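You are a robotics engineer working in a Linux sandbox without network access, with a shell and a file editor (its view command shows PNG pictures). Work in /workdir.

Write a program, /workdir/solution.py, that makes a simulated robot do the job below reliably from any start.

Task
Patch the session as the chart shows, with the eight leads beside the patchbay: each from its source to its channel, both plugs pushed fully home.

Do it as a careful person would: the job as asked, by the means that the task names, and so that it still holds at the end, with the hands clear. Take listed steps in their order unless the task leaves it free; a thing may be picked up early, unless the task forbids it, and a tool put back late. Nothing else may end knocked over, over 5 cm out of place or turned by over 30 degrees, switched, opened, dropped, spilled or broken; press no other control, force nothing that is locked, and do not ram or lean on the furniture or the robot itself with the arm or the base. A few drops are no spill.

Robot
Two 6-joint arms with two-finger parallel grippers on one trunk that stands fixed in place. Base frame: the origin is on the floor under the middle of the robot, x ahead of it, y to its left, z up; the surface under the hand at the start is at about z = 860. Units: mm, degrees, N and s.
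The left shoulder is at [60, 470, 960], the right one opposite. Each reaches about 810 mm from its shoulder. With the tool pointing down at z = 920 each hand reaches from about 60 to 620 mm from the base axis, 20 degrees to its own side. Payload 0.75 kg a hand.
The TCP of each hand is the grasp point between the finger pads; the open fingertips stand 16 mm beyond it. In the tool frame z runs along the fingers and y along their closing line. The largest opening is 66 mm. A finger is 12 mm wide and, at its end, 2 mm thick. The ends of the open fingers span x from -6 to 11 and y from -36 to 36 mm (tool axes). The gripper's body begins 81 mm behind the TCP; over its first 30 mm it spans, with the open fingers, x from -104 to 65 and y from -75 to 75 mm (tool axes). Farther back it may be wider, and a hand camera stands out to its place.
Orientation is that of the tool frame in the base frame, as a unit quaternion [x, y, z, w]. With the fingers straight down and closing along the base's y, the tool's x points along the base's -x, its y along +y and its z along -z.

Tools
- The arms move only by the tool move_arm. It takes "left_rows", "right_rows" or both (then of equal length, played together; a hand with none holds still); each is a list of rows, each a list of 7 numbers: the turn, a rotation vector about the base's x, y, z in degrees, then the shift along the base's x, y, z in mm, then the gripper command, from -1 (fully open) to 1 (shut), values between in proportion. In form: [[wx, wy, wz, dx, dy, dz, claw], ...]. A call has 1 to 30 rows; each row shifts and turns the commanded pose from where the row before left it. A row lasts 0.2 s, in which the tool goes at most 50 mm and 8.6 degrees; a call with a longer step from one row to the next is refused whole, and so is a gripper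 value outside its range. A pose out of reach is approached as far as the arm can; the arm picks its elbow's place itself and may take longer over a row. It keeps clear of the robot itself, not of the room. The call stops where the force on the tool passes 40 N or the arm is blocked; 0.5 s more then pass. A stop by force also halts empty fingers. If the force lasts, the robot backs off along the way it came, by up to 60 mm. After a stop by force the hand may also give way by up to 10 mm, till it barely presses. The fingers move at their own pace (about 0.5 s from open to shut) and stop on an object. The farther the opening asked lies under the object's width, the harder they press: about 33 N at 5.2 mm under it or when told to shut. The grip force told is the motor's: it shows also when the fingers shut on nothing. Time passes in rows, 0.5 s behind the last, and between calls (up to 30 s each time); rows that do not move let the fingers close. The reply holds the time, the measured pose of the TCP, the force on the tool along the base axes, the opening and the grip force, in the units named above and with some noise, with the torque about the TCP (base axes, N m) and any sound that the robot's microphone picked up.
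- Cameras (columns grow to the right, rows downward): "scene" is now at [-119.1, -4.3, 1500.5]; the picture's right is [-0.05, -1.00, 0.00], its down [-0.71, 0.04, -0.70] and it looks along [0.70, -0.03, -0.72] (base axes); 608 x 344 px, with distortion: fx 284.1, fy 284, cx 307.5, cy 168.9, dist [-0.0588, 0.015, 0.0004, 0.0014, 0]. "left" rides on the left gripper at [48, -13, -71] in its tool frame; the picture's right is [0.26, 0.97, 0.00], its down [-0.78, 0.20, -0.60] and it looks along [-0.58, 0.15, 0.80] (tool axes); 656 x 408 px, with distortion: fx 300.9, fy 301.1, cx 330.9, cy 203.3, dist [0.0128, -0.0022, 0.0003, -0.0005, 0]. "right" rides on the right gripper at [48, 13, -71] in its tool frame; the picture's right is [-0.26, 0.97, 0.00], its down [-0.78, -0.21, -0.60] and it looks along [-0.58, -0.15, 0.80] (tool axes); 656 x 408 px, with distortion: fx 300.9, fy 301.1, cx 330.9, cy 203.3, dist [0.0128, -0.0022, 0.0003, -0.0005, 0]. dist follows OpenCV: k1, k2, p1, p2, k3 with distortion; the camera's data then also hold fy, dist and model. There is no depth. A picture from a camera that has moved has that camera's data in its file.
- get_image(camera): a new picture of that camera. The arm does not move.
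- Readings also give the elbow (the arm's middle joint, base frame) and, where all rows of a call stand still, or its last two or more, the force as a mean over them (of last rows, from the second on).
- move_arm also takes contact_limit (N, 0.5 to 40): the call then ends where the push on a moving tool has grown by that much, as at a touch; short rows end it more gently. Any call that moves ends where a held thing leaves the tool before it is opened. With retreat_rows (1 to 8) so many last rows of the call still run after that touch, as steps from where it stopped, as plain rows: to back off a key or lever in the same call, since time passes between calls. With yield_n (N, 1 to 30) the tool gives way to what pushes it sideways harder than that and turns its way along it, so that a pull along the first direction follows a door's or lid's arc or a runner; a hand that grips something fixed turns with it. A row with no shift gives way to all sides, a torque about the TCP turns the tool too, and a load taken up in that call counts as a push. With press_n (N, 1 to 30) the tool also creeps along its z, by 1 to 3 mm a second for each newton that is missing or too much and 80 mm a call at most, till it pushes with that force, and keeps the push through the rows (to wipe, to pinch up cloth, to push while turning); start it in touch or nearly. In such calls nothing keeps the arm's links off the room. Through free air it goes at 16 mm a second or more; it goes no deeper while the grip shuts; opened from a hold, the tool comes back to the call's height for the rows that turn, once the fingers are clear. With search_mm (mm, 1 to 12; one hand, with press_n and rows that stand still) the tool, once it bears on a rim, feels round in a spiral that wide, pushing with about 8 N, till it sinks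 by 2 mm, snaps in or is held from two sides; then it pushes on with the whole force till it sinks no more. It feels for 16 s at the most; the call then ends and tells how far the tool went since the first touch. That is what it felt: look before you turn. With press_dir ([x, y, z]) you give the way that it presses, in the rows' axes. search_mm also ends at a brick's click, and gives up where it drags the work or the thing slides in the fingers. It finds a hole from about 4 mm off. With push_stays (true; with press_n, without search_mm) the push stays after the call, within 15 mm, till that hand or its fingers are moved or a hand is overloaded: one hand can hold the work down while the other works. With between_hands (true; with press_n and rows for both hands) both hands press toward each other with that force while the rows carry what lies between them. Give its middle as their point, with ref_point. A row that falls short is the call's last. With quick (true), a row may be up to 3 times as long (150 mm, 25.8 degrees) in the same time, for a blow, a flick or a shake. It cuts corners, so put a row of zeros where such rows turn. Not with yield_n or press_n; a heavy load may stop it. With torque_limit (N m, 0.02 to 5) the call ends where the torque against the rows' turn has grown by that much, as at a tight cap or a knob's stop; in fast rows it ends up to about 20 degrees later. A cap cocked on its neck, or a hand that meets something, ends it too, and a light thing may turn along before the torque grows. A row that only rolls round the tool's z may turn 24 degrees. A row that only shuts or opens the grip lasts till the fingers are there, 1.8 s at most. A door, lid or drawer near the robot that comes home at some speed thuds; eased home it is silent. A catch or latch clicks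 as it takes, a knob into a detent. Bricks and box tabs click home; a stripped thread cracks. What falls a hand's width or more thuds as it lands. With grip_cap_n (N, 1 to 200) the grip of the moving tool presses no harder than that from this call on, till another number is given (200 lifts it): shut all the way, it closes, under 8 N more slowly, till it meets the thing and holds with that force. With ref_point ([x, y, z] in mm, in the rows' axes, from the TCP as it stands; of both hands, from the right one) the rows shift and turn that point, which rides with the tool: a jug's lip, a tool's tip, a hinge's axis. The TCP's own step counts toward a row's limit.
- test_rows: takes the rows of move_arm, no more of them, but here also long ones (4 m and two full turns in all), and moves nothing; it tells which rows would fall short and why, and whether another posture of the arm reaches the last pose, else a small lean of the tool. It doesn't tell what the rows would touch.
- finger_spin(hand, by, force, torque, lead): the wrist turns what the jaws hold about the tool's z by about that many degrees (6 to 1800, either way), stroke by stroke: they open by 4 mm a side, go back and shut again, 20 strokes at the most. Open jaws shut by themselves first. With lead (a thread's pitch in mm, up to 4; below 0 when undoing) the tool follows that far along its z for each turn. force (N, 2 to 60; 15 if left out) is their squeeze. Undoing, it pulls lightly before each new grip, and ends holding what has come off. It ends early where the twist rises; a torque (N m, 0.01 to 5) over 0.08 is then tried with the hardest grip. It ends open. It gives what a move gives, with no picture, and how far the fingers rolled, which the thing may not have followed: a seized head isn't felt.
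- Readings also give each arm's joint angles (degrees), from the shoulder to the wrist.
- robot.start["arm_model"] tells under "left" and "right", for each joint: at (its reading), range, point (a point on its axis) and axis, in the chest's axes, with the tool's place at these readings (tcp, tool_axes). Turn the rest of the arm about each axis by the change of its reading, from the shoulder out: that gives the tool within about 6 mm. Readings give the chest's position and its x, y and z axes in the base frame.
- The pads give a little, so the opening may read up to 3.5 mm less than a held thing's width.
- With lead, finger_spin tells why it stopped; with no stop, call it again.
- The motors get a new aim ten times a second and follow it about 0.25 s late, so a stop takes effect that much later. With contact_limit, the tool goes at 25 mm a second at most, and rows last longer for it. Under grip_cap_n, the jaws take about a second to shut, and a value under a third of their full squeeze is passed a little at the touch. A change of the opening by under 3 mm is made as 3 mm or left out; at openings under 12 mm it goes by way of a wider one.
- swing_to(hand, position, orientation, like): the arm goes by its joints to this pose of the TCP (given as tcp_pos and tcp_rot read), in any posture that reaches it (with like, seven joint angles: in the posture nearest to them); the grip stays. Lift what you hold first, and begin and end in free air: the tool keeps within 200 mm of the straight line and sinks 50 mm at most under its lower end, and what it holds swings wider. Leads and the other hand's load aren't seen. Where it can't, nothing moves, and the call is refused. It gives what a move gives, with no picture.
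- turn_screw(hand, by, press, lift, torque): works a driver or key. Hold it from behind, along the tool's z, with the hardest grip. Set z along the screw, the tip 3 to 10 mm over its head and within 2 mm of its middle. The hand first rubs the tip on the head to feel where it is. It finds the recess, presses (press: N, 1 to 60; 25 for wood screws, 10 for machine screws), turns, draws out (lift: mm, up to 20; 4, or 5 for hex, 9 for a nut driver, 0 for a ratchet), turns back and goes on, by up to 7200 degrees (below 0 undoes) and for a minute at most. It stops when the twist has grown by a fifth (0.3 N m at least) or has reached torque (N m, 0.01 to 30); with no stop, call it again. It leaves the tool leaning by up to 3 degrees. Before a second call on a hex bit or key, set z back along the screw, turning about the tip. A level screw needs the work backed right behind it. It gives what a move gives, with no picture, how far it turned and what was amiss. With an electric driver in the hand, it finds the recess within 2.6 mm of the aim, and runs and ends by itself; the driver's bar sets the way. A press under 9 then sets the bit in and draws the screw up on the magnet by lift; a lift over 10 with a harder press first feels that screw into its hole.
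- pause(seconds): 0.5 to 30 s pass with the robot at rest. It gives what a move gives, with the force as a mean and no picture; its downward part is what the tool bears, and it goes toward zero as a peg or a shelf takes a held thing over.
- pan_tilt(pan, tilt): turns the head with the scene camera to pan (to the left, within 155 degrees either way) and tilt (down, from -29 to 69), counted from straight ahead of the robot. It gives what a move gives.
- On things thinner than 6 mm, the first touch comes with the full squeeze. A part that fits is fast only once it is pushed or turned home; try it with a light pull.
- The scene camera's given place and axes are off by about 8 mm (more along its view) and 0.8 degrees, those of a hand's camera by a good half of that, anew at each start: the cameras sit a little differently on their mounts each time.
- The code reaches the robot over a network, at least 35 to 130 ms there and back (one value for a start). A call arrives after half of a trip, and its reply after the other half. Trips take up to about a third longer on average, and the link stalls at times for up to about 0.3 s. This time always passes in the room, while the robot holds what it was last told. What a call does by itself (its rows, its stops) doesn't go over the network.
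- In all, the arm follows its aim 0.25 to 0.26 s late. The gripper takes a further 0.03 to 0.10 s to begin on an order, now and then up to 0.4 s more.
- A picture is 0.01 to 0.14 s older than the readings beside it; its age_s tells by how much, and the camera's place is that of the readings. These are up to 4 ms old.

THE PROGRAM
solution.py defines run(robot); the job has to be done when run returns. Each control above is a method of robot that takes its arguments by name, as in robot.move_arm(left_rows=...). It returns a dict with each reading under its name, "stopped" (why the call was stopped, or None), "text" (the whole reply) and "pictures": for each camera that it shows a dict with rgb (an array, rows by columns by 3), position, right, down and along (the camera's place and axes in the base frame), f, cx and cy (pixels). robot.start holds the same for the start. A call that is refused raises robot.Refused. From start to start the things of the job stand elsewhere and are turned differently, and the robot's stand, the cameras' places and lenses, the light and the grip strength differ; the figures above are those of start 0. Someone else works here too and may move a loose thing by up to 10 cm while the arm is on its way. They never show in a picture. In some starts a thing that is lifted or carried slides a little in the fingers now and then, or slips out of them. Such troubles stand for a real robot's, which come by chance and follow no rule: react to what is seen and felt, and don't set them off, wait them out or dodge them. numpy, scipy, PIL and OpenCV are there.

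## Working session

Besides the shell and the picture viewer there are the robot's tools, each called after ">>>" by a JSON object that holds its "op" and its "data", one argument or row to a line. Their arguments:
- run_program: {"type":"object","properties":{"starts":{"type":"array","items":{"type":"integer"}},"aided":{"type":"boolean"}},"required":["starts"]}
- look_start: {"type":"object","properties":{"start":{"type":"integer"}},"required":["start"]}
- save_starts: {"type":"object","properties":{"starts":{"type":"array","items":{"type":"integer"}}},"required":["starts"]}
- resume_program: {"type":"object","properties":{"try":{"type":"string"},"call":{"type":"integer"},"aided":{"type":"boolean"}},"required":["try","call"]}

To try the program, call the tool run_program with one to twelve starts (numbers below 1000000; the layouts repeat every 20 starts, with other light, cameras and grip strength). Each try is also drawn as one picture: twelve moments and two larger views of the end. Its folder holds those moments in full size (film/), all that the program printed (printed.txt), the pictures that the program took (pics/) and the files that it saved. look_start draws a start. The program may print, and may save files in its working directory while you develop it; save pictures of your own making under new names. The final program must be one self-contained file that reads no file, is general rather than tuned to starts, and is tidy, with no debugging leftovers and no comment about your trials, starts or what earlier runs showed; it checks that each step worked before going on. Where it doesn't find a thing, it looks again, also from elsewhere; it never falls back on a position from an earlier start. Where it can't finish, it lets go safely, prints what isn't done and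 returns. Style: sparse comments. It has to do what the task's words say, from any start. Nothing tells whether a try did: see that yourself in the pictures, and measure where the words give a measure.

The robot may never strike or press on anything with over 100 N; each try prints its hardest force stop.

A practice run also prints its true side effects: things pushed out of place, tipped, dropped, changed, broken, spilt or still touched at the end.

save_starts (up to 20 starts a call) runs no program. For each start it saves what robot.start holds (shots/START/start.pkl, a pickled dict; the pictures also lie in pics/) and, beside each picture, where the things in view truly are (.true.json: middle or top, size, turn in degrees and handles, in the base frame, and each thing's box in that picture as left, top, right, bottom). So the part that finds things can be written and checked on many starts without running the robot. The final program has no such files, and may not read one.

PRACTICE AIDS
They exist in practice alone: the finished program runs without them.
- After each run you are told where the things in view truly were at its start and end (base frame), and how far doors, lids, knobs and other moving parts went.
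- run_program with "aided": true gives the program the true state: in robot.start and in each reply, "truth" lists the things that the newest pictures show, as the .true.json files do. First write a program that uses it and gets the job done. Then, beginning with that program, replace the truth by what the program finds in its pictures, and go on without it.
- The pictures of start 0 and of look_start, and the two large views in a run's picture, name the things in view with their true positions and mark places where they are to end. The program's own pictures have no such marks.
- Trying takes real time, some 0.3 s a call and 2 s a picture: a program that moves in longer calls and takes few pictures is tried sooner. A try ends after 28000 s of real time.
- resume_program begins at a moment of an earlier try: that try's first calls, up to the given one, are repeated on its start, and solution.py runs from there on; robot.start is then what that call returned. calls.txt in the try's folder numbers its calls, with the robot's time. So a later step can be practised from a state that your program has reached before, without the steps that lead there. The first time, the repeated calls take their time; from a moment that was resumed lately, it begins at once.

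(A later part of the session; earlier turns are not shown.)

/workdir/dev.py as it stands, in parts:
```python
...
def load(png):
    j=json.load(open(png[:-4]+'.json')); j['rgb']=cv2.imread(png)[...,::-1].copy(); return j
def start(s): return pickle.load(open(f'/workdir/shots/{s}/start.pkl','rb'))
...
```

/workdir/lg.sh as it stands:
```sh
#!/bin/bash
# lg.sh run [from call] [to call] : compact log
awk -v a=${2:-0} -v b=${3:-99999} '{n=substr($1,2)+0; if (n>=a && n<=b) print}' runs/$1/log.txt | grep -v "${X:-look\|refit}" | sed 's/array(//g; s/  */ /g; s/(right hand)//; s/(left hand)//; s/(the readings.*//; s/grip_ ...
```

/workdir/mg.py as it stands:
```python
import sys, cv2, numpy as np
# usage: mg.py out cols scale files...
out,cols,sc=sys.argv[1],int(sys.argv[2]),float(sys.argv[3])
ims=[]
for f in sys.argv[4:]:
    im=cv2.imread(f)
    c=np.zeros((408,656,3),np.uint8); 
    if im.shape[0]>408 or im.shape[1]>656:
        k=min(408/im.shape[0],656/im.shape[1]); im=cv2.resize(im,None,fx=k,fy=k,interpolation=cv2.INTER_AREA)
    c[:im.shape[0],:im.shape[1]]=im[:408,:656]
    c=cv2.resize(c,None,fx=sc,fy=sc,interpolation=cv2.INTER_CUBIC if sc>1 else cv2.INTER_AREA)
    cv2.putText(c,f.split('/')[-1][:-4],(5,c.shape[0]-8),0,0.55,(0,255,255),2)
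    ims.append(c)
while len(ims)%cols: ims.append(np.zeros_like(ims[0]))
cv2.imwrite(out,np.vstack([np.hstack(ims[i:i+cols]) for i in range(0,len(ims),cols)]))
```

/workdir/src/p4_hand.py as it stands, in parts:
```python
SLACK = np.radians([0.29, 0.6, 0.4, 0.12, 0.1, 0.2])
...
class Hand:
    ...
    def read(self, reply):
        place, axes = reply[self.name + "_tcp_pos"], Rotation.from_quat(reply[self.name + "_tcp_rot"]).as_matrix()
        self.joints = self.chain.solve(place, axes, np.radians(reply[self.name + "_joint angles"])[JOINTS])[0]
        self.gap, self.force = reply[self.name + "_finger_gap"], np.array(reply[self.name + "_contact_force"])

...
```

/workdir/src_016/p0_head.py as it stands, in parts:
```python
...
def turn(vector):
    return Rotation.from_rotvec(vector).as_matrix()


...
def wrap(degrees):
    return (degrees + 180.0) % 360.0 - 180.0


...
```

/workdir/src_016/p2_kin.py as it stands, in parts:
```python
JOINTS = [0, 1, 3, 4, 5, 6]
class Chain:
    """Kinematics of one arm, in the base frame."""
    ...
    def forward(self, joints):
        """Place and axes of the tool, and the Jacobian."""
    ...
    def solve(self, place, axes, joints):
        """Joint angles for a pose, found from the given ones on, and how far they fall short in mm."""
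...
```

View /workdir/v/a.png

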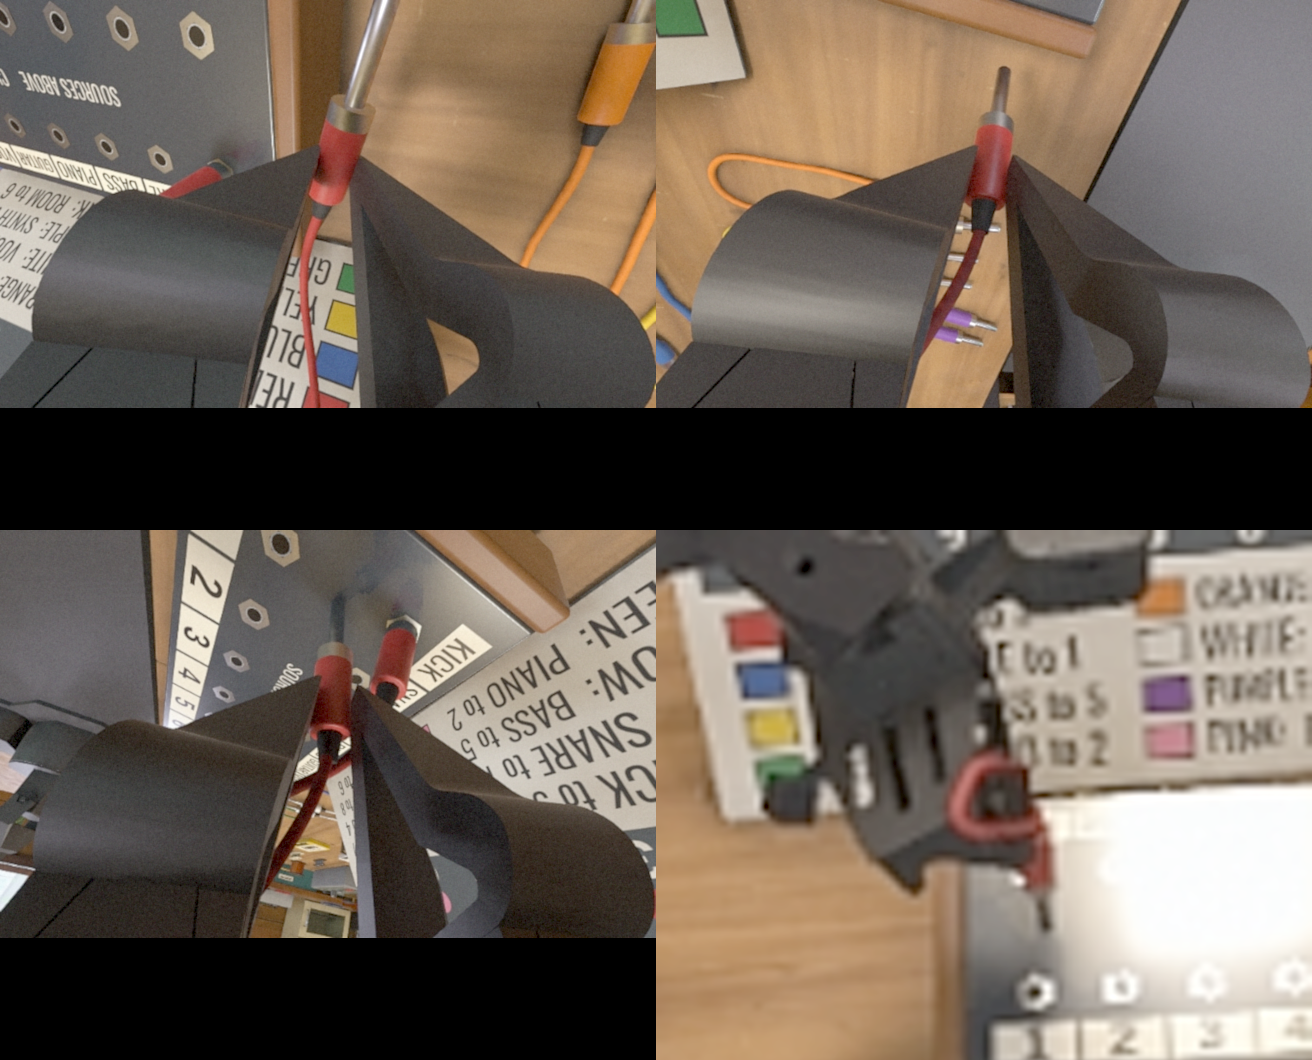

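```bash
cd /workdir; cat > t30.py <<'E'
exec(open('dev.py').read())
def rows(run):
    st=pickle.load(open(f'runs/{run}/start.pkl','rb')); C={n:Chain(st['arm_model'][n],np.array(st['chest position']),st['chest axes']) for n in('left','right')}
    out=[]; cmd={h:(np.array(st[h+'_tcp_pos']),Rotation.from_quat(st[h+'_tcp_rot']).as_matrix()) for h in C}
    qc={h:C[h].solve(*cmd[h],np.radians(st[h+'_joint angles'])[JOINTS])[0] for h in C}; sl={h:np.zeros(6) for h in C}; stopped={h:0 for h in C}
    for n,k,kw,r in pickle.load(open(f'runs/{run}/calls.pkl','rb')):
        if k!='move_arm': continue
        h='left' if 'left_rows' in kw else 'right'; p,A=cmd[h]
        for row in kw[h+'_rows']:
            p=p+row[3:6]; A=turn(np.radians(row[:3]))@A; q=C[h].solve(p,A,qc[h])[0]; sl[h]=np.clip(sl[h]+(q-qc[h]),-SLACK,SLACK); qc[h]=q
        cmd[h]=p,A
        P,R=np.array(r[h+'_tcp_pos']),Rotation.from_quat(r[h+'_tcp_rot']).as_matrix()
        q=C[h].solve(P,R,np.radians(r[h+'_joint angles'])[JOINTS])[0]
        J=C[h].forward(q)[2]; J=np.vstack([J[:3]/1000,J[3:]]); w=np.r_[r[h+'_contact_force'],r[h+'_torque']]
        stopped[h]+=bool(r['stopped'])
        out.append(dict(n=n,h=h,q=q,J=J,w=w,dev=np.degrees(wrap(np.degrees(qc[h]-q))*np.pi/180),s=sl[h]/SLACK,pos=P,gap=r[h+'_finger_gap'],stopped=stopped[h],dp=p-P))
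    return out
if __name__=='__main__':
    for run in ('017_start21','017_start22','017_start28','017_start33'):
        R=rows(run)
        for h in('left','right'):
            S=[r for r in R if r['h']==h and r['gap']>20 and r['pos'][2]>990 and not r['stopped']]
            D=np.array([r['dev'] for r in S]); s=np.array([r['s'] for r in S])
            fit=[np.linalg.lstsq(np.c_[s[:,i],np.ones(len(s))],D[:,i],rcond=None)[0] for i in range(6)]
            res=np.array([D[:,i]-fit[i][0]*s[:,i]-fit[i][1] for i in range(6)]).T
            print(run,h,len(S),'fric',np.array(fit)[:,0],'bias',np.array(fit)[:,1],'res',res.std(0))
    R=rows('017_start21')
    for r in R:
        if 100<r['n']<124 and r['h']=='left': print(r['n'],r['dev'],r['s'],r['w'],r['dp'])
E
python3 t30.py
```

```text
017_start21 left 39 fric [0.22 0.28 0.74 0.24 0.26 0.12] bias [ 0.5   0.16  0.81 -1.02 -1.57  0.26] res [0.43 0.81 0.76 0.52 0.88 0.57]
017_start21 right 15 fric [0.17 0.48 0.31 0.18 0.03 0.18] bias [ 0.7  -0.15  0.4  -0.71 -0.55  0.73] res [0.34 0.33 0.51 0.38 0.47 0.41]
017_start22 left 47 fric [0.24 0.36 0.51 0.15 0.23 0.28] bias [ 0.6   0.01  0.25 -1.06 -0.85  0.89] res [0.34 0.41 0.61 0.41 0.7  0.5 ]
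017_start22 right 31 fric [0.23 0.4  0.42 0.22 0.12 0.21] bias [ 0.41 -0.25  0.36 -1.02 -0.93  0.44] res [0.28 0.61 0.55 0.67 0.77 0.69]
017_start28 left 24 fric [0.17 0.34 0.52 0.22 0.39 0.37] bias [ 0.56 -0.31  0.43 -1.03 -0.9   0.89] res [0.31 0.69 1.01 0.46 1.06 0.54]
017_start28 right 44 fric [ 0.09 -4.13 -8.95  0.6  -1.65  0.02] bias [  0.46  12.67 -28.01  -1.81  13.16  -3.12] res [ 0.28 22.68 46.1   3.42 22.97  7.14]
017_start33 left 23 fric [  0.13   0.43 -13.36  10.49  -3.05  11.36] bias [  0.73  25.39 -35.96  -5.52  22.62  -1.08] res [ 0.38 31.18 69.52 37.04 28.12 38.43]
017_start33 right 43 fric [0.18 0.53 0.54 0.2  0.12 0.36] bias [ 0.16  0.1  -0.82 -0.03  0.22 -0.14] res [0.42 0.25 0.61 0.65 0.37 0.61]
102 [ 0.6   1.68 -0.7  -0.87 -0.55 -0.  ] [ 1.  1.  1.  1. -1. -1.] [ 1.3  -0.5   4.1   0.11  0.1   0.06] [ 1.2  -2.94 -9.03]
103 [ 1.39  2.66 -1.72 -0.63 -1.26  0.46] [ 1.  1. -1.  1. -1. -1.] [-12.    17.7   13.2   -0.72  -0.25   0.11] [  2.57 -11.36 -10.97]
104 [ 1.08  2.1  -1.27 -0.85 -0.8   0.5 ] [ 1.  1. -1.  1. -1. -1.] [-9.2  11.9   8.7  -0.55 -0.39  0.11] [ 1.37 -7.46 -9.47]
105 [ 0.02 -0.06 -1.   -1.13 -0.28  0.46] [-1. -1. -1. -1.  1.  1.] [ 0.1  -1.5  -6.5  -0.09 -0.03 -0.08] [ 6.49 -0.97  4.61]
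107 [-0.52  1.23 -0.26  1.08 -1.06  0.06] [ 1.  1.  1.  1. -1.  1.] [ 2.4  -0.5   3.4   0.11  0.1  -0.09] [ 1.19 -2.48 -9.61]
108 [-1.04 -0.43  0.86  1.82 -1.94 -2.23] [-1. -1.  1.  1. -1. -1.] [ 5.2  -8.1   1.    0.17  0.01  0.1 ] [ 2.27 -1.23 -1.39]
109 [-2.03 -1.68 -0.32  0.93 -1.4  -0.97] [-1.   -1.   -1.    0.48  1.   -1.  ] [ -0.9   -5.9  -14.2    0.61   0.44  -0.34] [11.51  1.85 12.33]
111 [ 3.93 -1.12 -1.52 -0.39 -3.76 -0.81] [ 1.  1. -1.  1. -1. -1.] [ -5.3   22.9  -13.4    0.37   1.32   0.26] [-14.77 -29.47  22.38]
113 [ 4.71 -0.95 -1.2  -0.41 -3.   -0.36] [ 1.  1. -1. -1.  1.  1.] [ -2.2   26.6  -13.2   -0.2    0.99   0.21] [-27.3  -28.96  19.06]
116 [ 4.73 -1.03 -1.08 -0.44 -3.17 -0.26] [ 1.  1. -1. -1.  1.  1.] [ -1.7   26.1  -12.6   -0.3    0.97   0.33] [-27.3  -28.96  19.16]
118 [ 3.31 -2.83 -1.17 -0.66 -3.22  0.47] [ 1. -1. -1. -1.  1.  1.] [ -0.3   14.7  -21.    -0.05   0.34   0.17] [-17.47 -20.78  35.25]
119 [ 0.26  0.98  0.58 -1.4  -1.88  0.87] [-1.  1.  1. -1. -1.  1.] [ 0.2  -1.7   2.5   0.02  0.09 -0.13] [ 4.65 -0.78 -9.53]
120 [ 0.31  0.95  0.29 -1.47 -1.42  0.93] [-1.  1.  1. -1. -1.  1.] [ 1.3  -2.9   3.5   0.08  0.05 -0.06] [ 4.55 -0.68 -7.83]
121 [ 0.73 -0.59  0.26 -1.24 -1.65  0.38] [ 1. -1. -1.  1.  1. -1.] [-0.4   1.7  -5.6  -0.03 -0.09 -0.13] [ 2.44 -3.63  1.98]
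122 [ 0.66 -0.88  0.22 -1.24 -1.49 -0.24] [ 0.89 -1.   -1.    0.21  1.   -1.  ] [ 0.6  -0.5  -4.5  -0.03 -0.07  0.12] [ 1.9  -2.23  4.02]
123 [ 0.28  0.1   1.46 -0.82 -1.17  0.61] [-1. -1.  1.  1.  1.  1.] [ 5.6  -1.9   4.    0.05 -0.1  -0.09] [ 1.32  1.51 -7.77]
```

```bash
cd /workdir; cat > t31.py <<'E'
exec(open('t30.py').read().split('if __name')[0])
from scipy.optimize import least_squares
def A_of(kind,J,lam=0):
    if kind=='pinv': return np.linalg.pinv(J[:3].T)
    if kind=='first3': return np.c_[np.linalg.inv(J[:3,:3].T),np.zeros((3,3))]
    if kind=='full': return np.linalg.inv(J.T)[:3]
    if kind=='damp': return np.linalg.solve(J@J.T+np.diag([0,0,0,lam,lam,lam]),J)[:3]
    if kind=='damp2': return np.linalg.solve(J@J.T+lam*np.eye(6),J)[:3]
for run in ('017_start22','017_start28','017_start33'):
    R=rows(run)
    for h in('left','right'):
        S=[r for r in R if r['h']==h and r['gap']>20 and r['pos'][2]>990 and not r['stopped'] and np.abs(r['s']).min()>0.95]
        F=np.concatenate([r['w'][:3] for r in S]); print(run,h,len(S),'raw',F.reshape(-1,3).std(0))
        for kind,lam in(('pinv',0),('first3',0),('full',0),('damp',.1),('damp',1),('damp2',.001),('damp2',.01)):
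            X=np.vstack([A_of(kind,r['J'],lam)*r['s'] for r in S]); f=np.linalg.lstsq(X,F,rcond=None)[0]
            res=(F-X@f).reshape(-1,3); print('   ',kind,lam,f,'res',res.std(0),np.median(np.abs(res),0))
E
python3 t31.py
```

```text
017_start22 left 44 raw [5.65 3.55 4.4 ]
    pinv 0 [  -0.44   -1.1    -3.48   -0.19   -0.5  -177.14] res [1.76 1.47 1.66] [1.47 0.99 1.61]
    first3 0 [-0.27 -0.68 -1.79  0.    0.    0.  ] res [1.72 1.69 3.45] [1.53 1.01 3.82]
    full 0 [-0.23 -1.22 -1.41  0.15 -0.1  -0.04] res [0.78 0.63 0.49] [0.46 0.44 0.8 ]
    damp 0.1 [-0.26 -1.26 -1.57 -0.04 -0.11 -0.04] res [0.84 0.65 0.59] [0.49 0.48 0.95]
    damp 1 [-0.34 -1.26 -2.35 -0.13 -0.28 -0.1 ] res [1.18 0.92 1.27] [0.84 0.65 1.18]
    damp2 0.001 [-0.23 -1.24 -1.46  0.15 -0.1  -0.05] res [0.79 0.63 0.49] [0.47 0.45 0.81]
    damp2 0.01 [-0.29 -1.44 -1.93  0.15 -0.1  -0.06] res [0.83 0.67 0.61] [0.58 0.49 0.93]
017_start22 right 29 raw [4.68 6.31 4.05]
    pinv 0 [  -0.15   -1.47   -3.22    0.16    0.03 1057.72] res [1.49 2.87 2.42] [1.03 2.22 1.25]
    first3 0 [-0.04 -0.97 -1.65  0.    0.    0.  ] res [1.68 2.48 3.55] [1.48 1.89 3.22]
    full 0 [-0.14 -1.29 -1.02 -0.1  -0.14 -0.08] res [1.09 1.53 0.72] [0.59 0.51 0.58]
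    damp 0.1 [-0.12 -1.46 -1.3   0.28 -0.2  -0.2 ] res [1.13 1.69 0.61] [0.71 0.67 0.59]
    damp 1 [-0.14 -1.68 -2.28  0.03 -0.05 -0.3 ] res [1.4  2.28 1.84] [1.16 1.34 0.97]
    damp2 0.001 [-0.13 -1.37 -1.1  -0.01 -0.17 -0.11] res [1.07 1.53 0.59] [0.58 0.6  0.55]
    damp2 0.01 [-0.09 -1.77 -1.68  0.54 -0.27 -0.27] res [1.23 2.01 1.03] [0.9  0.8  0.76]
017_start28 left 19 raw [8.05 5.02 4.47]
    pinv 0 [ -0.35  -1.48  -4.23  -0.09  -0.87 581.26] res [2.16 1.9  1.65] [1.36 1.68 1.26]
    first3 0 [-0.28 -1.04 -2.04  0.    0.    0.  ] res [2.23 2.06 3.38] [2.08 1.9  2.7 ]
    full 0 [-0.18 -1.37 -1.23 -0.18 -0.11 -0.1 ] res [1.26 0.74 0.83] [0.91 0.34 0.84]
    damp 0.1 [-0.17 -1.53 -1.55 -0.16 -0.1  -0.16] res [1.32 0.8  0.55] [0.96 0.57 0.88]
    damp 1 [-0.21 -1.55 -2.87 -0.07 -0.8  -0.35] res [1.78 1.48 1.38] [1.12 1.47 1.02]
    damp2 0.001 [-0.18 -1.44 -1.33 -0.13 -0.08 -0.11] res [1.25 0.74 0.74] [0.9  0.36 0.88]
    damp2 0.01 [-0.21 -1.93 -2.12  0.18  0.09 -0.19] res [1.58 1.   0.77] [1.04 0.6  1.21]
017_start28 right 31 raw [9.18 7.11 3.81]
    pinv 0 [  -0.08   -0.44   -2.46    0.42    0.43 3379.51] res [6.4  6.63 2.9 ] [4.92 2.43 3.22]
    first3 0 [-0.11 -0.22 -1.3   0.    0.    0.  ] res [6.47 7.24 3.32] [5.22 4.43 3.7 ]
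    full 0 [-0.27 -0.67 -0.24 -1.46 -0.54  0.71] res [6.35 7.5  3.7 ] [5.72 3.39 1.79]
    damp 0.1 [-0.23 -1.09 -0.65  0.6  -1.22  0.19] res [5.45 6.79 3.71] [4.55 2.93 1.66]
    damp 1 [-0.18 -0.84 -2.03  0.41  0.44 -0.06] res [5.73 6.98 2.76] [4.63 3.07 2.77]
    damp2 0.001 [-0.25 -0.86 -0.34 -1.23 -0.64  0.55] res [5.98 7.41 3.65] [5.11 3.06 1.77]
    damp2 0.01 [-0.21 -1.6  -1.14 -0.65 -1.06  0.13] res [5.4  6.86 3.27] [4.28 2.53 2.27]
017_start33 left 17 raw [9.41 9.34 4.75]
    pinv 0 [   -0.12    -0.53    -0.14    -0.28     0.47 -1145.8 ] res [9.21 9.13 5.17] [8.92 8.46 5.57]
    first3 0 [-0.12 -1.03  0.2   0.    0.    0.  ] res [8.76 8.76 5.73] [9.13 8.72 6.36]
    full 0 [-0.31 -1.54  0.53 -3.56 -0.14 -0.1 ] res [7.99 9.08 4.67] [6.32 8.46 5.67]
    damp 0.1 [-0.15 -1.9   0.58 -2.59 -0.73  0.05] res [8.2  8.89 4.88] [6.69 7.56 4.98]
    damp 1 [-0.04 -1.62 -0.12  0.07 -0.43 -0.59] res [8.61 9.05 5.49] [8.29 7.71 5.64]
    damp2 0.001 [-0.25 -1.66  0.55 -2.69 -0.27 -0.12] res [8.12 9.02 4.7 ] [6.5  8.26 5.59]
    damp2 0.01 [-0.13 -2.19  0.45 -0.65 -0.82 -0.19] res [8.55 8.75 4.9 ] [6.73 6.91 5.51]
017_start33 right 37 raw [5.25 2.47 4.15]
    pinv 0 [  -0.27   -1.23   -2.95   -0.31   -0.48 1269.86] res [1.88 1.23 1.57] [1.07 0.91 1.03]
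    first3 0 [-0.14 -1.02 -1.44  0.    0.    0.  ] res [1.44 1.43 3.34] [1.27 1.01 2.89]
    full 0 [-0.12 -1.36 -1.21  0.04 -0.2  -0.07] res [0.9  1.   0.46] [0.49 0.49 0.83]
    damp 0.1 [-0.14 -1.4  -1.35 -0.25 -0.23 -0.08] res [0.9  0.99 0.53] [0.52 0.52 0.93]
    damp 1 [-0.16 -1.43 -2.05 -0.17 -0.4  -0.31] res [1.29 1.09 1.2 ] [0.69 0.78 0.87]
    damp2 0.001 [-0.12 -1.38 -1.25  0.04 -0.2  -0.07] res [0.9  1.   0.46] [0.5  0.49 0.87]
    damp2 0.01 [-0.14 -1.6  -1.65  0.04 -0.2  -0.1 ] res [0.92 0.96 0.58] [0.55 0.58 0.88]
```

```bash
cd /workdir; cat > t32.py <<'E'
exec(open('dev.py').read())
import re
FR=np.array([0.2,1.3,1.25,0.05,0.12,0.07])
def rows(run):
    st=pickle.load(open(f'runs/{run}/start.pkl','rb')); C={n:Chain(st['arm_model'][n],np.array(st['chest position']),st['chest axes']) for n in('left','right')}
    out=[]; Q={h:np.radians(st[h+'_joint angles'])[JOINTS] for h in C}; sl={h:np.zeros(6) for h in C}
    for n,k,kw,r in pickle.load(open(f'runs/{run}/calls.pkl','rb')):
        if k!='move_arm': continue
        h='left' if 'left_rows' in kw else 'right'; qc=Q[h]+sl[h]; p,A,_=C[h].forward(qc); p0=C[h].forward(Q[h])[0]
        for row in kw[h+'_rows']:
            p=p+row[3:6]; A=turn(np.radians(row[:3]))@A; q=C[h].solve(p,A,qc)[0]; sl[h]=np.clip(sl[h]+(q-qc),-SLACK,SLACK); qc=q
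        P,R=np.array(r[h+'_tcp_pos']),Rotation.from_quat(r[h+'_tcp_rot']).as_matrix()
        q=Q[h]=C[h].solve(P,R,np.radians(r[h+'_joint angles'])[JOINTS])[0]
        J=C[h].forward(q)[2]; J=np.vstack([J[:3]/1000,J[3:]]); F=np.array(r[h+'_contact_force']); s=sl[h]/SLACK
        out.append(dict(n=n,h=h,F=F,load=F+np.linalg.inv(J.T)[:3]@(FR*s),s=s,pos=P,gap=r[h+'_finger_gap'],rows=len(kw[h+'_rows']),way=P-p0,stopped=r['stopped']))
    return out
if __name__=='__main__':
  for run in sys.argv[1:]:
    R=rows(run); free=[r for r in R if np.linalg.norm(r['way'])>30 and r['pos'][2]>950]
    for name,S in(('empty',[r for r in free if r['gap']>15]),('held',[r for r in free if r['gap']<=15])):
        L=np.linalg.norm([r['load'] for r in S],axis=1); print(run,name,len(S),np.percentile(L,[50,75,90,95]))
        for r in S:
            if np.linalg.norm(r['load'])>6: print('    ',r['n'],r['h'][0],r['rows'],'F',r['F'].round(),'load',r['load'].round(),r['s'][1:3].round(1),r['way'].round(),r['stopped'] or '')
E
python3 t32.py 017_start21 017_start22 017_start28 017_start33 | sed 's/  */ /g' | cut -c1-130
```

```text
017_start21 empty 62 [1.68 2.17 2.9 3.2 ]
017_start21 held 19 [ 1.85 2.83 13.22 19.55]
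 109 l 5 F [ -1. -6. -14.] load [ 0. -6. -10.] [-1. -1.] [-7. 9. 35.] 
 111 l 25 F [ -5. 23. -13.] load [ 0. 15. -12.] [ 1. -1.] [ 22. -111. 10.] 
 113 l 5 F [ -2. 27. -13.] load [ 2. 18. -11.] [ 1. -1.] [-22. -31. 5.] 
 218 l 25 F [ 0. -3. 4.] load [-2. 5. -2.] [1. 1.] [ 78. -222. 14.] 
017_start22 empty 96 [1.56 2.05 2.35 2.93]
 94 l 3 F [-2. 3. 6.] load [ 2. -6. 7.] [ 1. -1.] [ 11. -14. -25.] 
 579 r 4 F [-2. -3. 2.] load [4. 5. 3.] [ 1. -1.] [ 1. 20. -42.] 
 637 r 10 F [3. 3. 3.] load [-5. -8. -2.] [-1. 1.] [ 36. 241. -4.] 
017_start22 held 37 [1.79 2.5 3.51 4.33]
 59 r 29 F [ -7. -19. -4.] load [ 8. 28. 12.] [ 1. -1.] [ 8. 261. 13.] 
 76 l 2 F [ 4. -13. 1.] load [ 0. -6. -1.] [-1. 1.] [-1. 71. -1.] 
017_start28 empty 100 [ 2.81 4.64 9.75 12.34]
 16 r 14 F [-10. -11. -5.] load [7. 6. 6.] [ 1. -1.] [ 11. 138. -2.] 
 264 r 14 F [-13. -14. -7.] load [6. 5. 5.] [ 1. -1.] [ 8. 143. 1.] 
 266 r 14 F [-16. -8. -6.] load [-12. -7. -6.] [1. 0.3] [ 57. -114. -30.] 
 274 r 4 F [-17. -8. -5.] load [13. 4. 8.] [ 1. -1.] [164. -52. -8.] 
 321 r 3 F [-4. -3. -0.] load [10. 5. 5.] [ 1. -1.] [117. -25. -8.] 
 325 r 3 F [-2. -3. 1.] load [5. 7. 2.] [ 1. -1.] [ 21. 10. -30.] 
 344 r 7 F [-14. -9. -5.] load [5. 2. 3.] [ 1. -1.] [ 93. -189. -38.] 
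 372 r 4 F [ -8. -16. -8.] load [10. 13. 9.] [ 1. -1.] [-15. -16. 95.] 
 417 l 5 F [-11. 16. -8.] load [ 3. -5. 4.] [ 1. -1.] [-36. -5. 125.] 
 461 l 7 F [-9. 4. -4.] load [-10. 5. -8.] [1. 1.] [ 41. 125. -48.] 
 524 l 6 F [-4. 7. -5.] load [ 3. -5. 0.] [ 1. -1.] [-51. 16. 116.] 
 716 r 6 F [ 6. 13. 3.] load [-3. -5. -2.] [-1. 1.] [ 23. 182. -65.] 
 733 r 6 F [ -9. -16. -7.] load [5. 8. 6.] [ 1. -1.] [-51. 13. 125.] 
 739 r 12 F [ 4. 2. -3.] load [-7. -4. -7.] [-1. 1.] [-6. 23. 20.] 
 798 r 6 F [-4. -9. -5.] load [2. 6. 1.] [ 1. -1.] [-51. -24. 118.] 
 820 r 5 F [ -9. -17. -6.] load [3. 8. 6.] [ 1. -1.] [-31. -14. 89.] 
 823 r 4 F [-1. -2. 2.] load [ 8. 14. 5.] [ 1. -1.] [ 15. 12. -31.] 
017_start28 held 53 [ 3.68 4.63 5.69 12.32]
 36 r 20 F [-6. -9. -1.] load [ -8. -11. -5.] [1. 1.] [ -7. 146. 10.] 
 197 r 26 F [0. 2. 4.] load [-4. -5. -2.] [1. 1.] [ 2. 230. 15.] 
 361 r 28 F [-4. -7. -1.] load [ 96. 140. 71.] [ 1. -1.] [-13. 219. 15.] 
 721 r 2 F [-10. -18. -5.] load [5. 9. 4.] [ 1. -1.] [ 1. 2. 39.] 
 830 r 2 F [-10. -18. -5.] load [ 7. 15. 8.] [ 1. -1.] [ 1. 2. 41.] 
017_start33 empty 93 [1.56 2.18 3.38 4.9 ]
 7 l 14 F [-12. 17. -8.] load [ 4. -8. 6.] [ 1. -1.] [ 8. -142. 0.] 
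 50 l 17 F [-12. 10. -3.] load [-13. 12. -8.] [1. 1.] [136. 20. -8.] 
 54 l 4 F [ 0. -2. 4.] load [ 6. -11. 6.] [ 1. -1.] [ 7. -13. -34.] 
017_start33 held 56 [2.2 2.95 3.82 5.65]
 88 l 28 F [-0. 2. -1.] load [ 73. -164. 61.] [ 1. -1.] [ 1. -235. 6.] 
 195 l 30 F [ 2. -3. 4.] load [-5. 7. -1.] [-0.5 1. ] [ 23. -152. 46.] 
 302 l 30 F [-3. 8. -2.] load [-122. 248. -132.] [-1. 1.] [ -38. -221. 64.] 
```

```bash
cd /workdir; X="look\|refit\|tight\|standing" W=140 ./lg.sh 017_start28 112 131;  X="look\|refit\|tight" W=150 ./lg.sh 017_start28 305 314; X="look\|refit\|tight" W=140 ./lg.sh 017_start28 420 430;  X="look\|refit\|tight" W=140 ./lg.sh 017_start28 733 738
```

```text
[112 143] mv l 2 [407.4 160.4 979.1] F [ 8.9 -8.5 -0.2] gap 12.4 33.5 
[113 143] T (C, 1) tip [ 1.8 -1.5 10.4] lean [ 0.2 -0.6] ([416.0, 163.0, 957.0], 2)
[113 143] cords [(0.0, 0, 2.0), (0.0, -160, 9.0)]
[114 144] mv l 1 [404.8 161.7 972.7] F [-0.1 -3.1 3.8] gap 12.4 32.8 
[115 144] T (C, 1) tip [-0.2 -0.3 4. ] lean [-0.1 -0.6] ([414.0, 164.0, 950.0], 2)
[116 145] mv l 2 [406. 161.5 961.6] F [ 1.5 -2.9 3.4] gap 12.4 32.9 
[117 145] T (C, 1) tip [-1.6 0.2 -6.7] lean [-4. 0.4] ([414.0, 164.0, 939.0], 2)
[118 147] mv l 3 [401.6 161.6 952.6] F [ 5. -6.7 6.6] gap 12.3 32.9 
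[118 147] T (C, 1) tip [ -3.7 -1. -15.6] lean [-0.6 -0.7] ([414.0, 164.0, 939.0], 2)
[119 149] mv l 6 [403.3 161.1 946.7] F [ 2.4 -7.1 16.6] gap 12.0 33.0 
[120 149] pushed [ 0.8 -0.5 8.7] 16 [0. 0. 0.] False 11.19
[121 151] mv l 6 [402.9 161. 939.3] F [ 4.9 -8.2 22.6] gap 11.8 32.7 
[122 151] pushed [ 0.5 -0.1 1.5] 23 [-0.6 0.3 0. ] False 3.07
[123 152] mv l 5 [402.7 160.9 939. ] F [ 4.4 -9.5 26.7] gap 11.8 33.2 
[124 152] pushed [ 0.3 -0.1 1.3] 27 [-0.9 0.4 0. ] False 2.94
[125 154] mv l 5 [402.6 161. 938.8] F [ 2.7 -6.8 26.2] gap 11.8 33.2 
[126 154] pushed [ 0.3 -0.1 1.1] 30 [-1.2 0.5 0. ] False 2.9
[127 156] mv l 5 [402. 161.3 938.5] F [ 3.7 -5.4 28. ] gap 11.8 32.7 
[128 156] pushed [ 0.2 -0.2 0.9] 32 [-1.3 0.6 0. ] False 2.75
[129 158] mv l 2 [402. 161.5 939. ] F [ 7.6 -10. -5. ] gap 11.8 33.1 
[130 159] mv l 1 [402.7 164. 939.9] F [ 6.4 -9.3 -2. ] gap 23.8 0.0 
[131 160] mv l 6 [ 332.6 177.2 1058.6] F [-0.6 0.2 -5.9] gap 23.8 0.0 
[131 160] == point blue {c6: bl17, c1: bl3}
[305 371] mv r 7 [ 443.7 -217. 1024. ] F [-9.9 -8. -4.4] gap 65.8 0.2 
[306 371] plugs green [([ -23., -187., -32.]), -168, -18, 0.46)]
[306 371] grasp 20.37 2.25 22 [90. 26.7]
[307 375] mv r 15 [ 391.4 -186.8 927.1] F [1.5 0.1 3.4] gap 65.8 0.1 
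[308 375] plugs green [([ -23., -187., -32.]), -168, -18, 0.55)]
[308 375] grasp 20.07 1.93 22 [65. 28.6]
[309 378] mv r 6 [ 427.2 -182.9 932.5] F [ 0.4 -1.5 2.5] gap 65.8 0.0 
[310 378] plugs green [([ -23., -188., -30.]), -169, -20, 0.58)]
[310 378] grasp 18.81 3.11 22 [65. 28.]
[311 380] mv r 5 [ 429.4 -164. 900.6] F [-0.2 -2.7 8.4] gap 21.9 0.2 
[312 381] mv r 2 [ 430.7 -162.4 899. ] F [ -2.5 -12.2 23.8] gap 22.2 1.3 
[313 382] mv r 1 [ 426.2 -153. 903.4] F [-4.5 -8. 25.3] gap 0.0 24.7 
[313 382] picked at [ 7.7 -11.8 23.5]
[313 382] TROUBLE the fingers missed the plug
[314 383] mv r 1 {cap: 200} [ 431.4 -164. 896.9] F [ -5.2 -12.6 21.5] gap 26.1 0.7 
[420 511] plugs red [([ 33., 230., -43.]), 178, 0, 0.6), ([ 32., 194., -43.]), 178, 0, 0.54)]
[420 511] grasp 17.22 5.24 22 [100. 14.1]
[421 515] mv l 16 [435. 244.1 934.5] F [ 0.2 -1.7 3.6] gap 65.7 0.1 
[422 515] plugs red [([ 31., 194., -43.]), 178, 0, 0.54), ([ 32., 230., -43.]), 178, 0, 0.6)]
[422 515] grasp 18.14 4.31 22 [100. 14.1]
[423 518] mv l 6 [463. 236.2 895. ] F [-0.8 1.1 7.3] gap 21.4 0.0 
[424 519] mv l 2 [469.1 237.9 887.2] F [-4. 8.7 17.6] gap 20.7 0.0 
[425 520] mv l 1 [469.6 234.3 885.7] F [-0.4 2.6 13. ] gap 12.0 33.6 
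[425 520] picked at [11. -1.3 16.1]
[426 521] mv l 3 [464.6 239.3 938.3] F [-1.8 -0.8 0.1] gap 0.0 25.7 stopped in row 3 : the held thing left the tool; the commanded pose is n
[426 521] TROUBLE the arm was stopped
[427 522] mv l 1 {cap: 200} [464.8 239.5 938.3] F [-1.4 -0.1 -1.5] gap 25.9 0.1 
[428 523] mv l 2 [462.8 242. 997.2] F [ 0.5 -0.7 -5.4] gap 25.9 0.1 
[429 523] bay [436.5 31.1 910. ] 2.0 0.79 0.8
[429 523] == point red {c1: bl0, s2: bl0, c2: gr0, s4: gr0}
[430 525] mv l 5 [ 429.2 284.4 1018.2] F [10.5 -5.6 2.6] gap 66.0 0.1 
[733 910] mv r 6 [ 420. -42.8 1064.4] F [ -8.9 -16.4 -6.7] gap 23.8 0.0 
[733 910] == point purple {c1: bl0, s2: bl0, c2: gr0, s4: gr0, s1: re0, c3: re0, s5: or0, c7: or0, s3: ye0, c5: ye0, c8: pu0, s7: pu0}
[734 910] bay [435.3 32.4 910. ] 2.0 0.7 0.69
[734 910] grasp 6.88 12.41 30 [81. 9.]
[735 913] mv r 9 [ 449.2 -315.7 938.2] F [ 0.9 -0.7 2.4] gap 66.0 0.0 
[736 913] TROUBLE a plug is not where it was
[737 915] mv r 2 [ 455.9 -313.1 997.4] F [ 1. 0.1 -3.7] gap 66.0 0.2 
[738 915] bay [435.1 32.4 910. ] 2.0 0.7 0.69
[738 915] == point white {c1: bl0, s2: bl0, c2: gr0, s4: gr0, s1: re0, c3: re0, s5: or0, c7: or0, s3: ye0, c5: ye0, c8: pu0, s7: pu0}
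```

```bash
cd /workdir; X="look\|refit\|tight\|mv " W=130 ./lg.sh 017_start28 780 836; X="look\|refit\|tight" W=140 ./lg.sh 017_start33 280 287
```

```text
[780 988] held [ 4.2 -0.1 11.2] angle 32.09 side -0.51 q 0.49 tip [-31.4 15.8 21.5] []
[780 988] now wound -77.25
[782 989] T (C, 4) tip [-0.8 -0.7 4.3] lean [ 0.2 -1.1] None
[784 990] T (C, 4) tip [-0.5 -0.4 -7. ] lean [ 0.4 -0.5] None
[785 992] T (C, 4) tip [ 0.6 -0.6 -18.3] lean [ 0.3 -0.3] None
[787 994] standing white (C, 4) [ 0.3 -0.2 2.1] [-1.7 -0. ] q 0.4 None
[787 994] pushed [ 0.3 -0.6 2. ] 16 [0. 0. 0.] False 3.19
[789 996] standing white (C, 4) [ 0.2 -0.3 1.1] [-0.9 0. ] q 0.38 None
[789 996] pushed [ 0.2 -0.7 0.5] 23 [-0.2 0.4 0. ] False 2.18
[791 998] standing white (C, 4) [ 0.5 -0. 0.8] [-2. 0.] q 0.38 None
[791 998] pushed [ 0.2 -0.7 0.4] 27 [-0.3 0.9 0. ] False 1.86
[793 1000] standing white (C, 4) [ 0.4 -0.3 1. ] [-1.1 0.1] q 0.39 None
[793 1000] pushed [ 0.3 -0.8 0.4] 30 [-0.5 1.4 0. ] False 2.15
[795 1002] standing white (C, 4) [ 0.1 -0.5 1.3] [-0.1 0.3] q 0.38 None
[795 1002] pushed [ 0.3 -0.7 0.3] 32 [-0.7 2. 0. ] False 2.36
[798 1007] == point white {c1: bl0, s2: bl0, c2: gr0, s4: gr0, s1: re0, c3: re0, s5: or0, c7: or0, s3: ye0, c5: ye0, c8: pu0, s7: 
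[800 1008] standing white (C, 4) [-0.2 -0.3 3.2] [0.1 0.8] q 0.39 None
[803 1012] closed at [-1.5 -0.6 2.4] gap 6.1
[805 1013] standing white (C, 4) [-1. -0.5 3.2] [0.8 1. ] q 0.38 None
[805 1013] pushed [-1.5 -0.9 3.6] 16 [0. 0. 0.] False 4.34
[807 1016] standing white (C, 4) [-1.1 -0.3 3.7] [1. 0.3] q 0.41 None
[807 1016] pushed [-1.1 -0.3 3.5] 14 [1. 0.6 0. ] False 4.77
[809 1018] standing white (C, 4) [-1. -0.2 3.4] [0.7 0.4] q 0.41 None
[809 1018] pushed [-0.9 -0.1 2.6] 20 [1.8 0.8 0. ] False 4.48
[811 1020] standing white (C, 4) [-0.9 0. 3.3] [0.7 0.2] q 0.4 None
[811 1020] pushed [-0.9 0.1 2.5] 21 [2.5 0.9 0. ] False 4.41
[813 1022] standing white (C, 4) [-1.1 0. 3.4] [0.7 0.1] q 0.4 None
[813 1022] pushed [-1. 0.2 2.5] 21 [3.1 0.9 0. ] False 4.48
[815 1024] standing white (C, 4) [-1.3 0.1 3.8] [1. 0.2] q 0.39 None
[815 1024] pushed [-0.8 0.4 2.4] 22 [3.8 0.7 0. ] False 4.87
[817 1026] standing white (C, 4) [-1.4 -0.1 3.8] [0.9 0.2] q 0.4 None
[817 1026] pushed [-1. 0.3 2.3] 21 [4. 0.5 0. ] False 4.9
[822 1031] standing white (C, 4) [-0.2 0. 3.8] [-0.1 -0.2] q 0.38 None
[827 1037] picked at [ 1.4 -0.2 5.6]
[828 1038] TROUBLE the plug doesnt go home
[831 1039] bay [434.3 32. 910. ] 2.0 0.63 0.64
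[831 1039] == point white {c1: bl0, s2: bl0, c2: gr0, s4: gr0, s1: re0, c3: re0, s5: or0, c7: or0, s3: ye0, c5: ye0, c8: pu0, s7: 
[831 1039] route [((S, 6), (S, 6)), ((C, 4), (C, 4))]
[831 1039] wound -75.49 -75.44 -0.89 swing -30.0
[833 1041] held [ 2.1 -0.2 8.3] angle 25.89 side 0.23 q 0.49 tip [-24.8 16.9 17.1] []
[833 1041] now wound -74.63
[835 1042] T (C, 4) tip [-0.3 0.1 14.4] lean [0.3 0.6] None
[835 1042] cords [(0.92, 40, 7.5), (0.88, 30, 7.0)]
[835 1042] TROUBLE a place is out of reach
[280 364] mv l 8 [ 388.5 132.8 1024.3] F [-15.1 14.9 -7.1] gap 65.7 0.0 
[281 364] plugs yellow [([ 28., 185., -30.]), 4, -21, 0.53)]
[281 364] grasp 20.04 -0.09 22 [65. 27.9]
[282 369] mv l 20 [374.7 125.3 937.3] F [ 2.1 -1.1 5.2] gap 65.7 0.1 
[283 369] plugs yellow [([ 28., 185., -30.]), 3, -21, 0.63)]
[283 369] grasp 19.94 -0.62 22 [73. 19.3]
[284 372] mv l 6 [378.2 103.1 906.6] F [-0.8 5.2 12. ] gap 21.1 0.0 
[285 373] mv l 2 [382.3 104.4 897.9] F [ 1. -0.1 0.8] gap 21.5 0.1 stopped in row 2 : the force on the tool passed its limit at 40 N 
[285 373] TROUBLE the arm was stopped
[286 374] mv l 3 [384.5 111.7 995.3] F [-0.2 1.3 -5.1] gap 21.8 0.0 
[287 374] bay [351.1 -91. 910. ] -2.0 0.77 0.79
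[287 374] == point yellow {c7: or0, s5: or0, s3: ye0}
```

```bash
cd /workdir; a=runs/017_start28/im; b=runs/017_start33/im; python3 mg.py v/a.png 4 0.72 $a/0308_* $a/0422_* $b/0283_* $a/0736_* $a/0780_* $a/0782_* $a/0795_* $a/0800_* $a/0822_* $a/0833_* $a/0835_* $(ls $b/07[2-7]*_[lr].png | awk 'NR<4||NR==6||NR==10'); X="look\|refit\|tight\|mv \|standing" W=130 ./lg.sh 017_start33 660 745
```

```text
[668 904] picked at [ 5.4 -2. 10.5]
[673 915] held [ 1.5 -0.3 23.1] angle -76.38 side 2.11 q 0.45 tip [ 50.1 -392. 102.5] [([-62, -212, -42], 82), ([16, -386, 94], 10
[673 915] == point green {c7: or0, s5: or0, s3: ye0, c5: ye0, s1: re0, c3: re0, s7: pu0, c8: pu0, c1: bl0, s2: bl0, s6: wh0, c4: w
[673 915] route [((S, 4), (S, 4)), ((C, 2), (C, 2))]
[676 922] TROUBLE the plug has to be gripped anew
[678 922] bay [345. -95.3 910. ] -2.0 0.64 0.65
[678 922] == point green {c7: or0, s5: or0, s3: ye0, c5: ye0, s1: re0, c3: re0, s7: pu0, c8: pu0, c1: bl0, s2: bl0, s6: wh0, c4: w
[680 925] plugs green [([ -4., -265., -43.]), 44, 0, 0.54), ([ -83., -225., -43.]), 89, 0, 0.5)]
[680 925] grasp 6.67 16.0 30 [81. 9.]
[682 932] plugs green [([ -86., -223., -43.]), 89, 0, 0.56)]
[682 932] grasp 6.67 16.0 30 [81. 9.]
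[685 936] picked at [ 4.1 0.3 10.3]
[687 938] held [ 3.6 -0.1 11.8] angle 81.03 side -0.11 q 0.54 tip [ -84.8 -178.2 29.2] [([-87, -213, 30], 90), ([36, -275, -42], 8
[687 938] == point green {c7: or0, s5: or0, s3: ye0, c5: ye0, s1: re0, c3: re0, s7: pu0, c8: pu0, c1: bl0, s2: bl0, s6: wh0, c4: w
[687 938] route [((S, 4), (S, 4)), ((C, 2), (C, 2))]
[687 938] pivot 3.38 8.89 20 [ -30.1 -168.2 -23. ] 20.0
[691 944] held [ 1.8 -0.4 11.8] angle 23.85 side -0.13 q 0.55 tip [ -28.1 -187.4 20.1] [([-30, -201, 55], 21), ([22, -254, -42], 8
[691 944] route [((S, 4), (S, 4)), ((C, 2), (C, 2))]
[694 953] held [ 2.1 -0.4 11.4] angle 23.8 side -0.65 q 0.58 tip [25.9 20.1 20.4] [([24, 22, 57], 3), ([24, -195, -22], 40)]
[694 953] now wound 0.0
[696 954] T (S, 4) tip [ 1.6 -0. 6.6] lean [ 0.5 -0.1] ([376.0, -82.0, 954.0], 2)
[696 954] cords [(0.07, -50, 9.0), (0.17, -10, 1.0)]
[698 956] T (S, 4) tip [-0.4 -0.3 3.2] lean [ 0.3 -0. ] ([374.0, -82.0, 950.0], 2)
[701 957] bay [345. -95.4 910. ] -2.0 0.58 0.6
[701 957] T (S, 4) tip [ 0.3 0. -6.5] lean [1.1 0.1] ([374.0, -82.0, 940.0], 2)
[702 959] T (S, 4) tip [ 1.3 0.7 -17.4] lean [0.9 0.3] ([374.0, -82.0, 940.0], 2)
[704 961] pushed [ 0.3 1.2 -2.3] 16 [0. 0. 0.] True 0
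[707 965] == point green {c7: or0, s5: or0, s3: ye0, c5: ye0, s1: re0, c3: re0, s7: pu0, c8: pu0, c1: bl0, s2: bl0, s6: wh0, c4: w
[709 967] plugs green [([ 26., -189., -12.]), -40, -47, 0.59)]
[709 967] grasp 8.1 10.87 30 [40. 32.6]
[711 971] plugs green [([ 27., -189., -12.]), -41, -48, 0.59)]
[711 971] grasp 8.01 10.62 30 [40. 32.2]
[714 976] picked at [4.1 0.6 8. ]
[716 977] held [ 4.7 -0.2 8.5] angle 40.31 side -0.17 q 0.61 tip [ 41.8 -217.3 -6.3] [([28, 22, 6], 0), ([22, -196, 20], 42)]
[716 977] == point green {c7: or0, s5: or0, s3: ye0, c5: ye0, s1: re0, c3: re0, s7: pu0, c8: pu0, c1: bl0, s2: bl0, s6: wh0, c4: w
[716 977] route [((S, 4), (S, 4)), ((C, 2), (C, 2))]
[716 977] pivot 2.49 18.23 30 [ -64.1 -132.9 -34.3] 20.0
[720 986] held [ 4.5 -0.1 9.4] angle 26.69 side 0.33 q 0.61 tip [ -80.6 -133.3 11. ] [([27, 22, 5], 1), ([-98, -130, 44], 23)]
[720 986] route [((S, 4), (S, 4)), ((C, 2), (C, 2))]
[720 986] wound -131.48 -73.62 -99.62 swing -40.0
[722 992] held [ 4.6 -0.1 9.3] angle 25.24 side -0.04 q 0.59 tip [-24.8 94.1 17.8] [([27, 22, 6], 0), ([-29, 98, 55], 3)]
[722 992] now wound -73.48
[725 994] bay [344.5 -95.5 910. ] -2.0 0.5 0.5
[725 994] T (C, 2) tip [ 0.9 -1.1 7. ] lean [-0.1 -0.3] ([317.0, -4.0, 954.0], 2)
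[725 994] cords [(0.92, 30, 9.0), (0.46, 40, 9.0)]
[727 996] T (C, 2) tip [-0.4 0.5 5.4] lean [-0.1 0. ] ([316.0, -3.0, 953.0], 2)
[729 998] T (C, 2) tip [-0.1 -0. -7.2] lean [0.2 0.3] ([316.0, -3.0, 940.0], 2)
[730 999] T (C, 2) tip [ 0.7 -0. -18.6] lean [ 0.5 -0.1] ([316.0, -3.0, 940.0], 2)
[732 1001] pushed [ 0.7 -0. 4.3] 16 [0. 0. 0.] False 6.24
[734 1003] pushed [0.7 0.1 1.9] 23 [-0.5 0. 0. ] False 3.75
[736 1005] pushed [0.6 0. 1.7] 26 [-1. -0.1 0. ] False 3.59
[738 1007] pushed [0.6 0.1 1.5] 28 [-1.4 -0.1 0. ] False 3.7
[740 1010] pushed [ 0.5 -0.1 0.3] 32 [-1.9 -0.1 0. ] False 3.29
[743 1014] == point green {c7: or0, s5: or0, s3: ye0, c5: ye0, s1: re0, c3: re0, s7: pu0, c8: pu0, c1: bl0, s2: bl0, s6: wh0, c4: 
```

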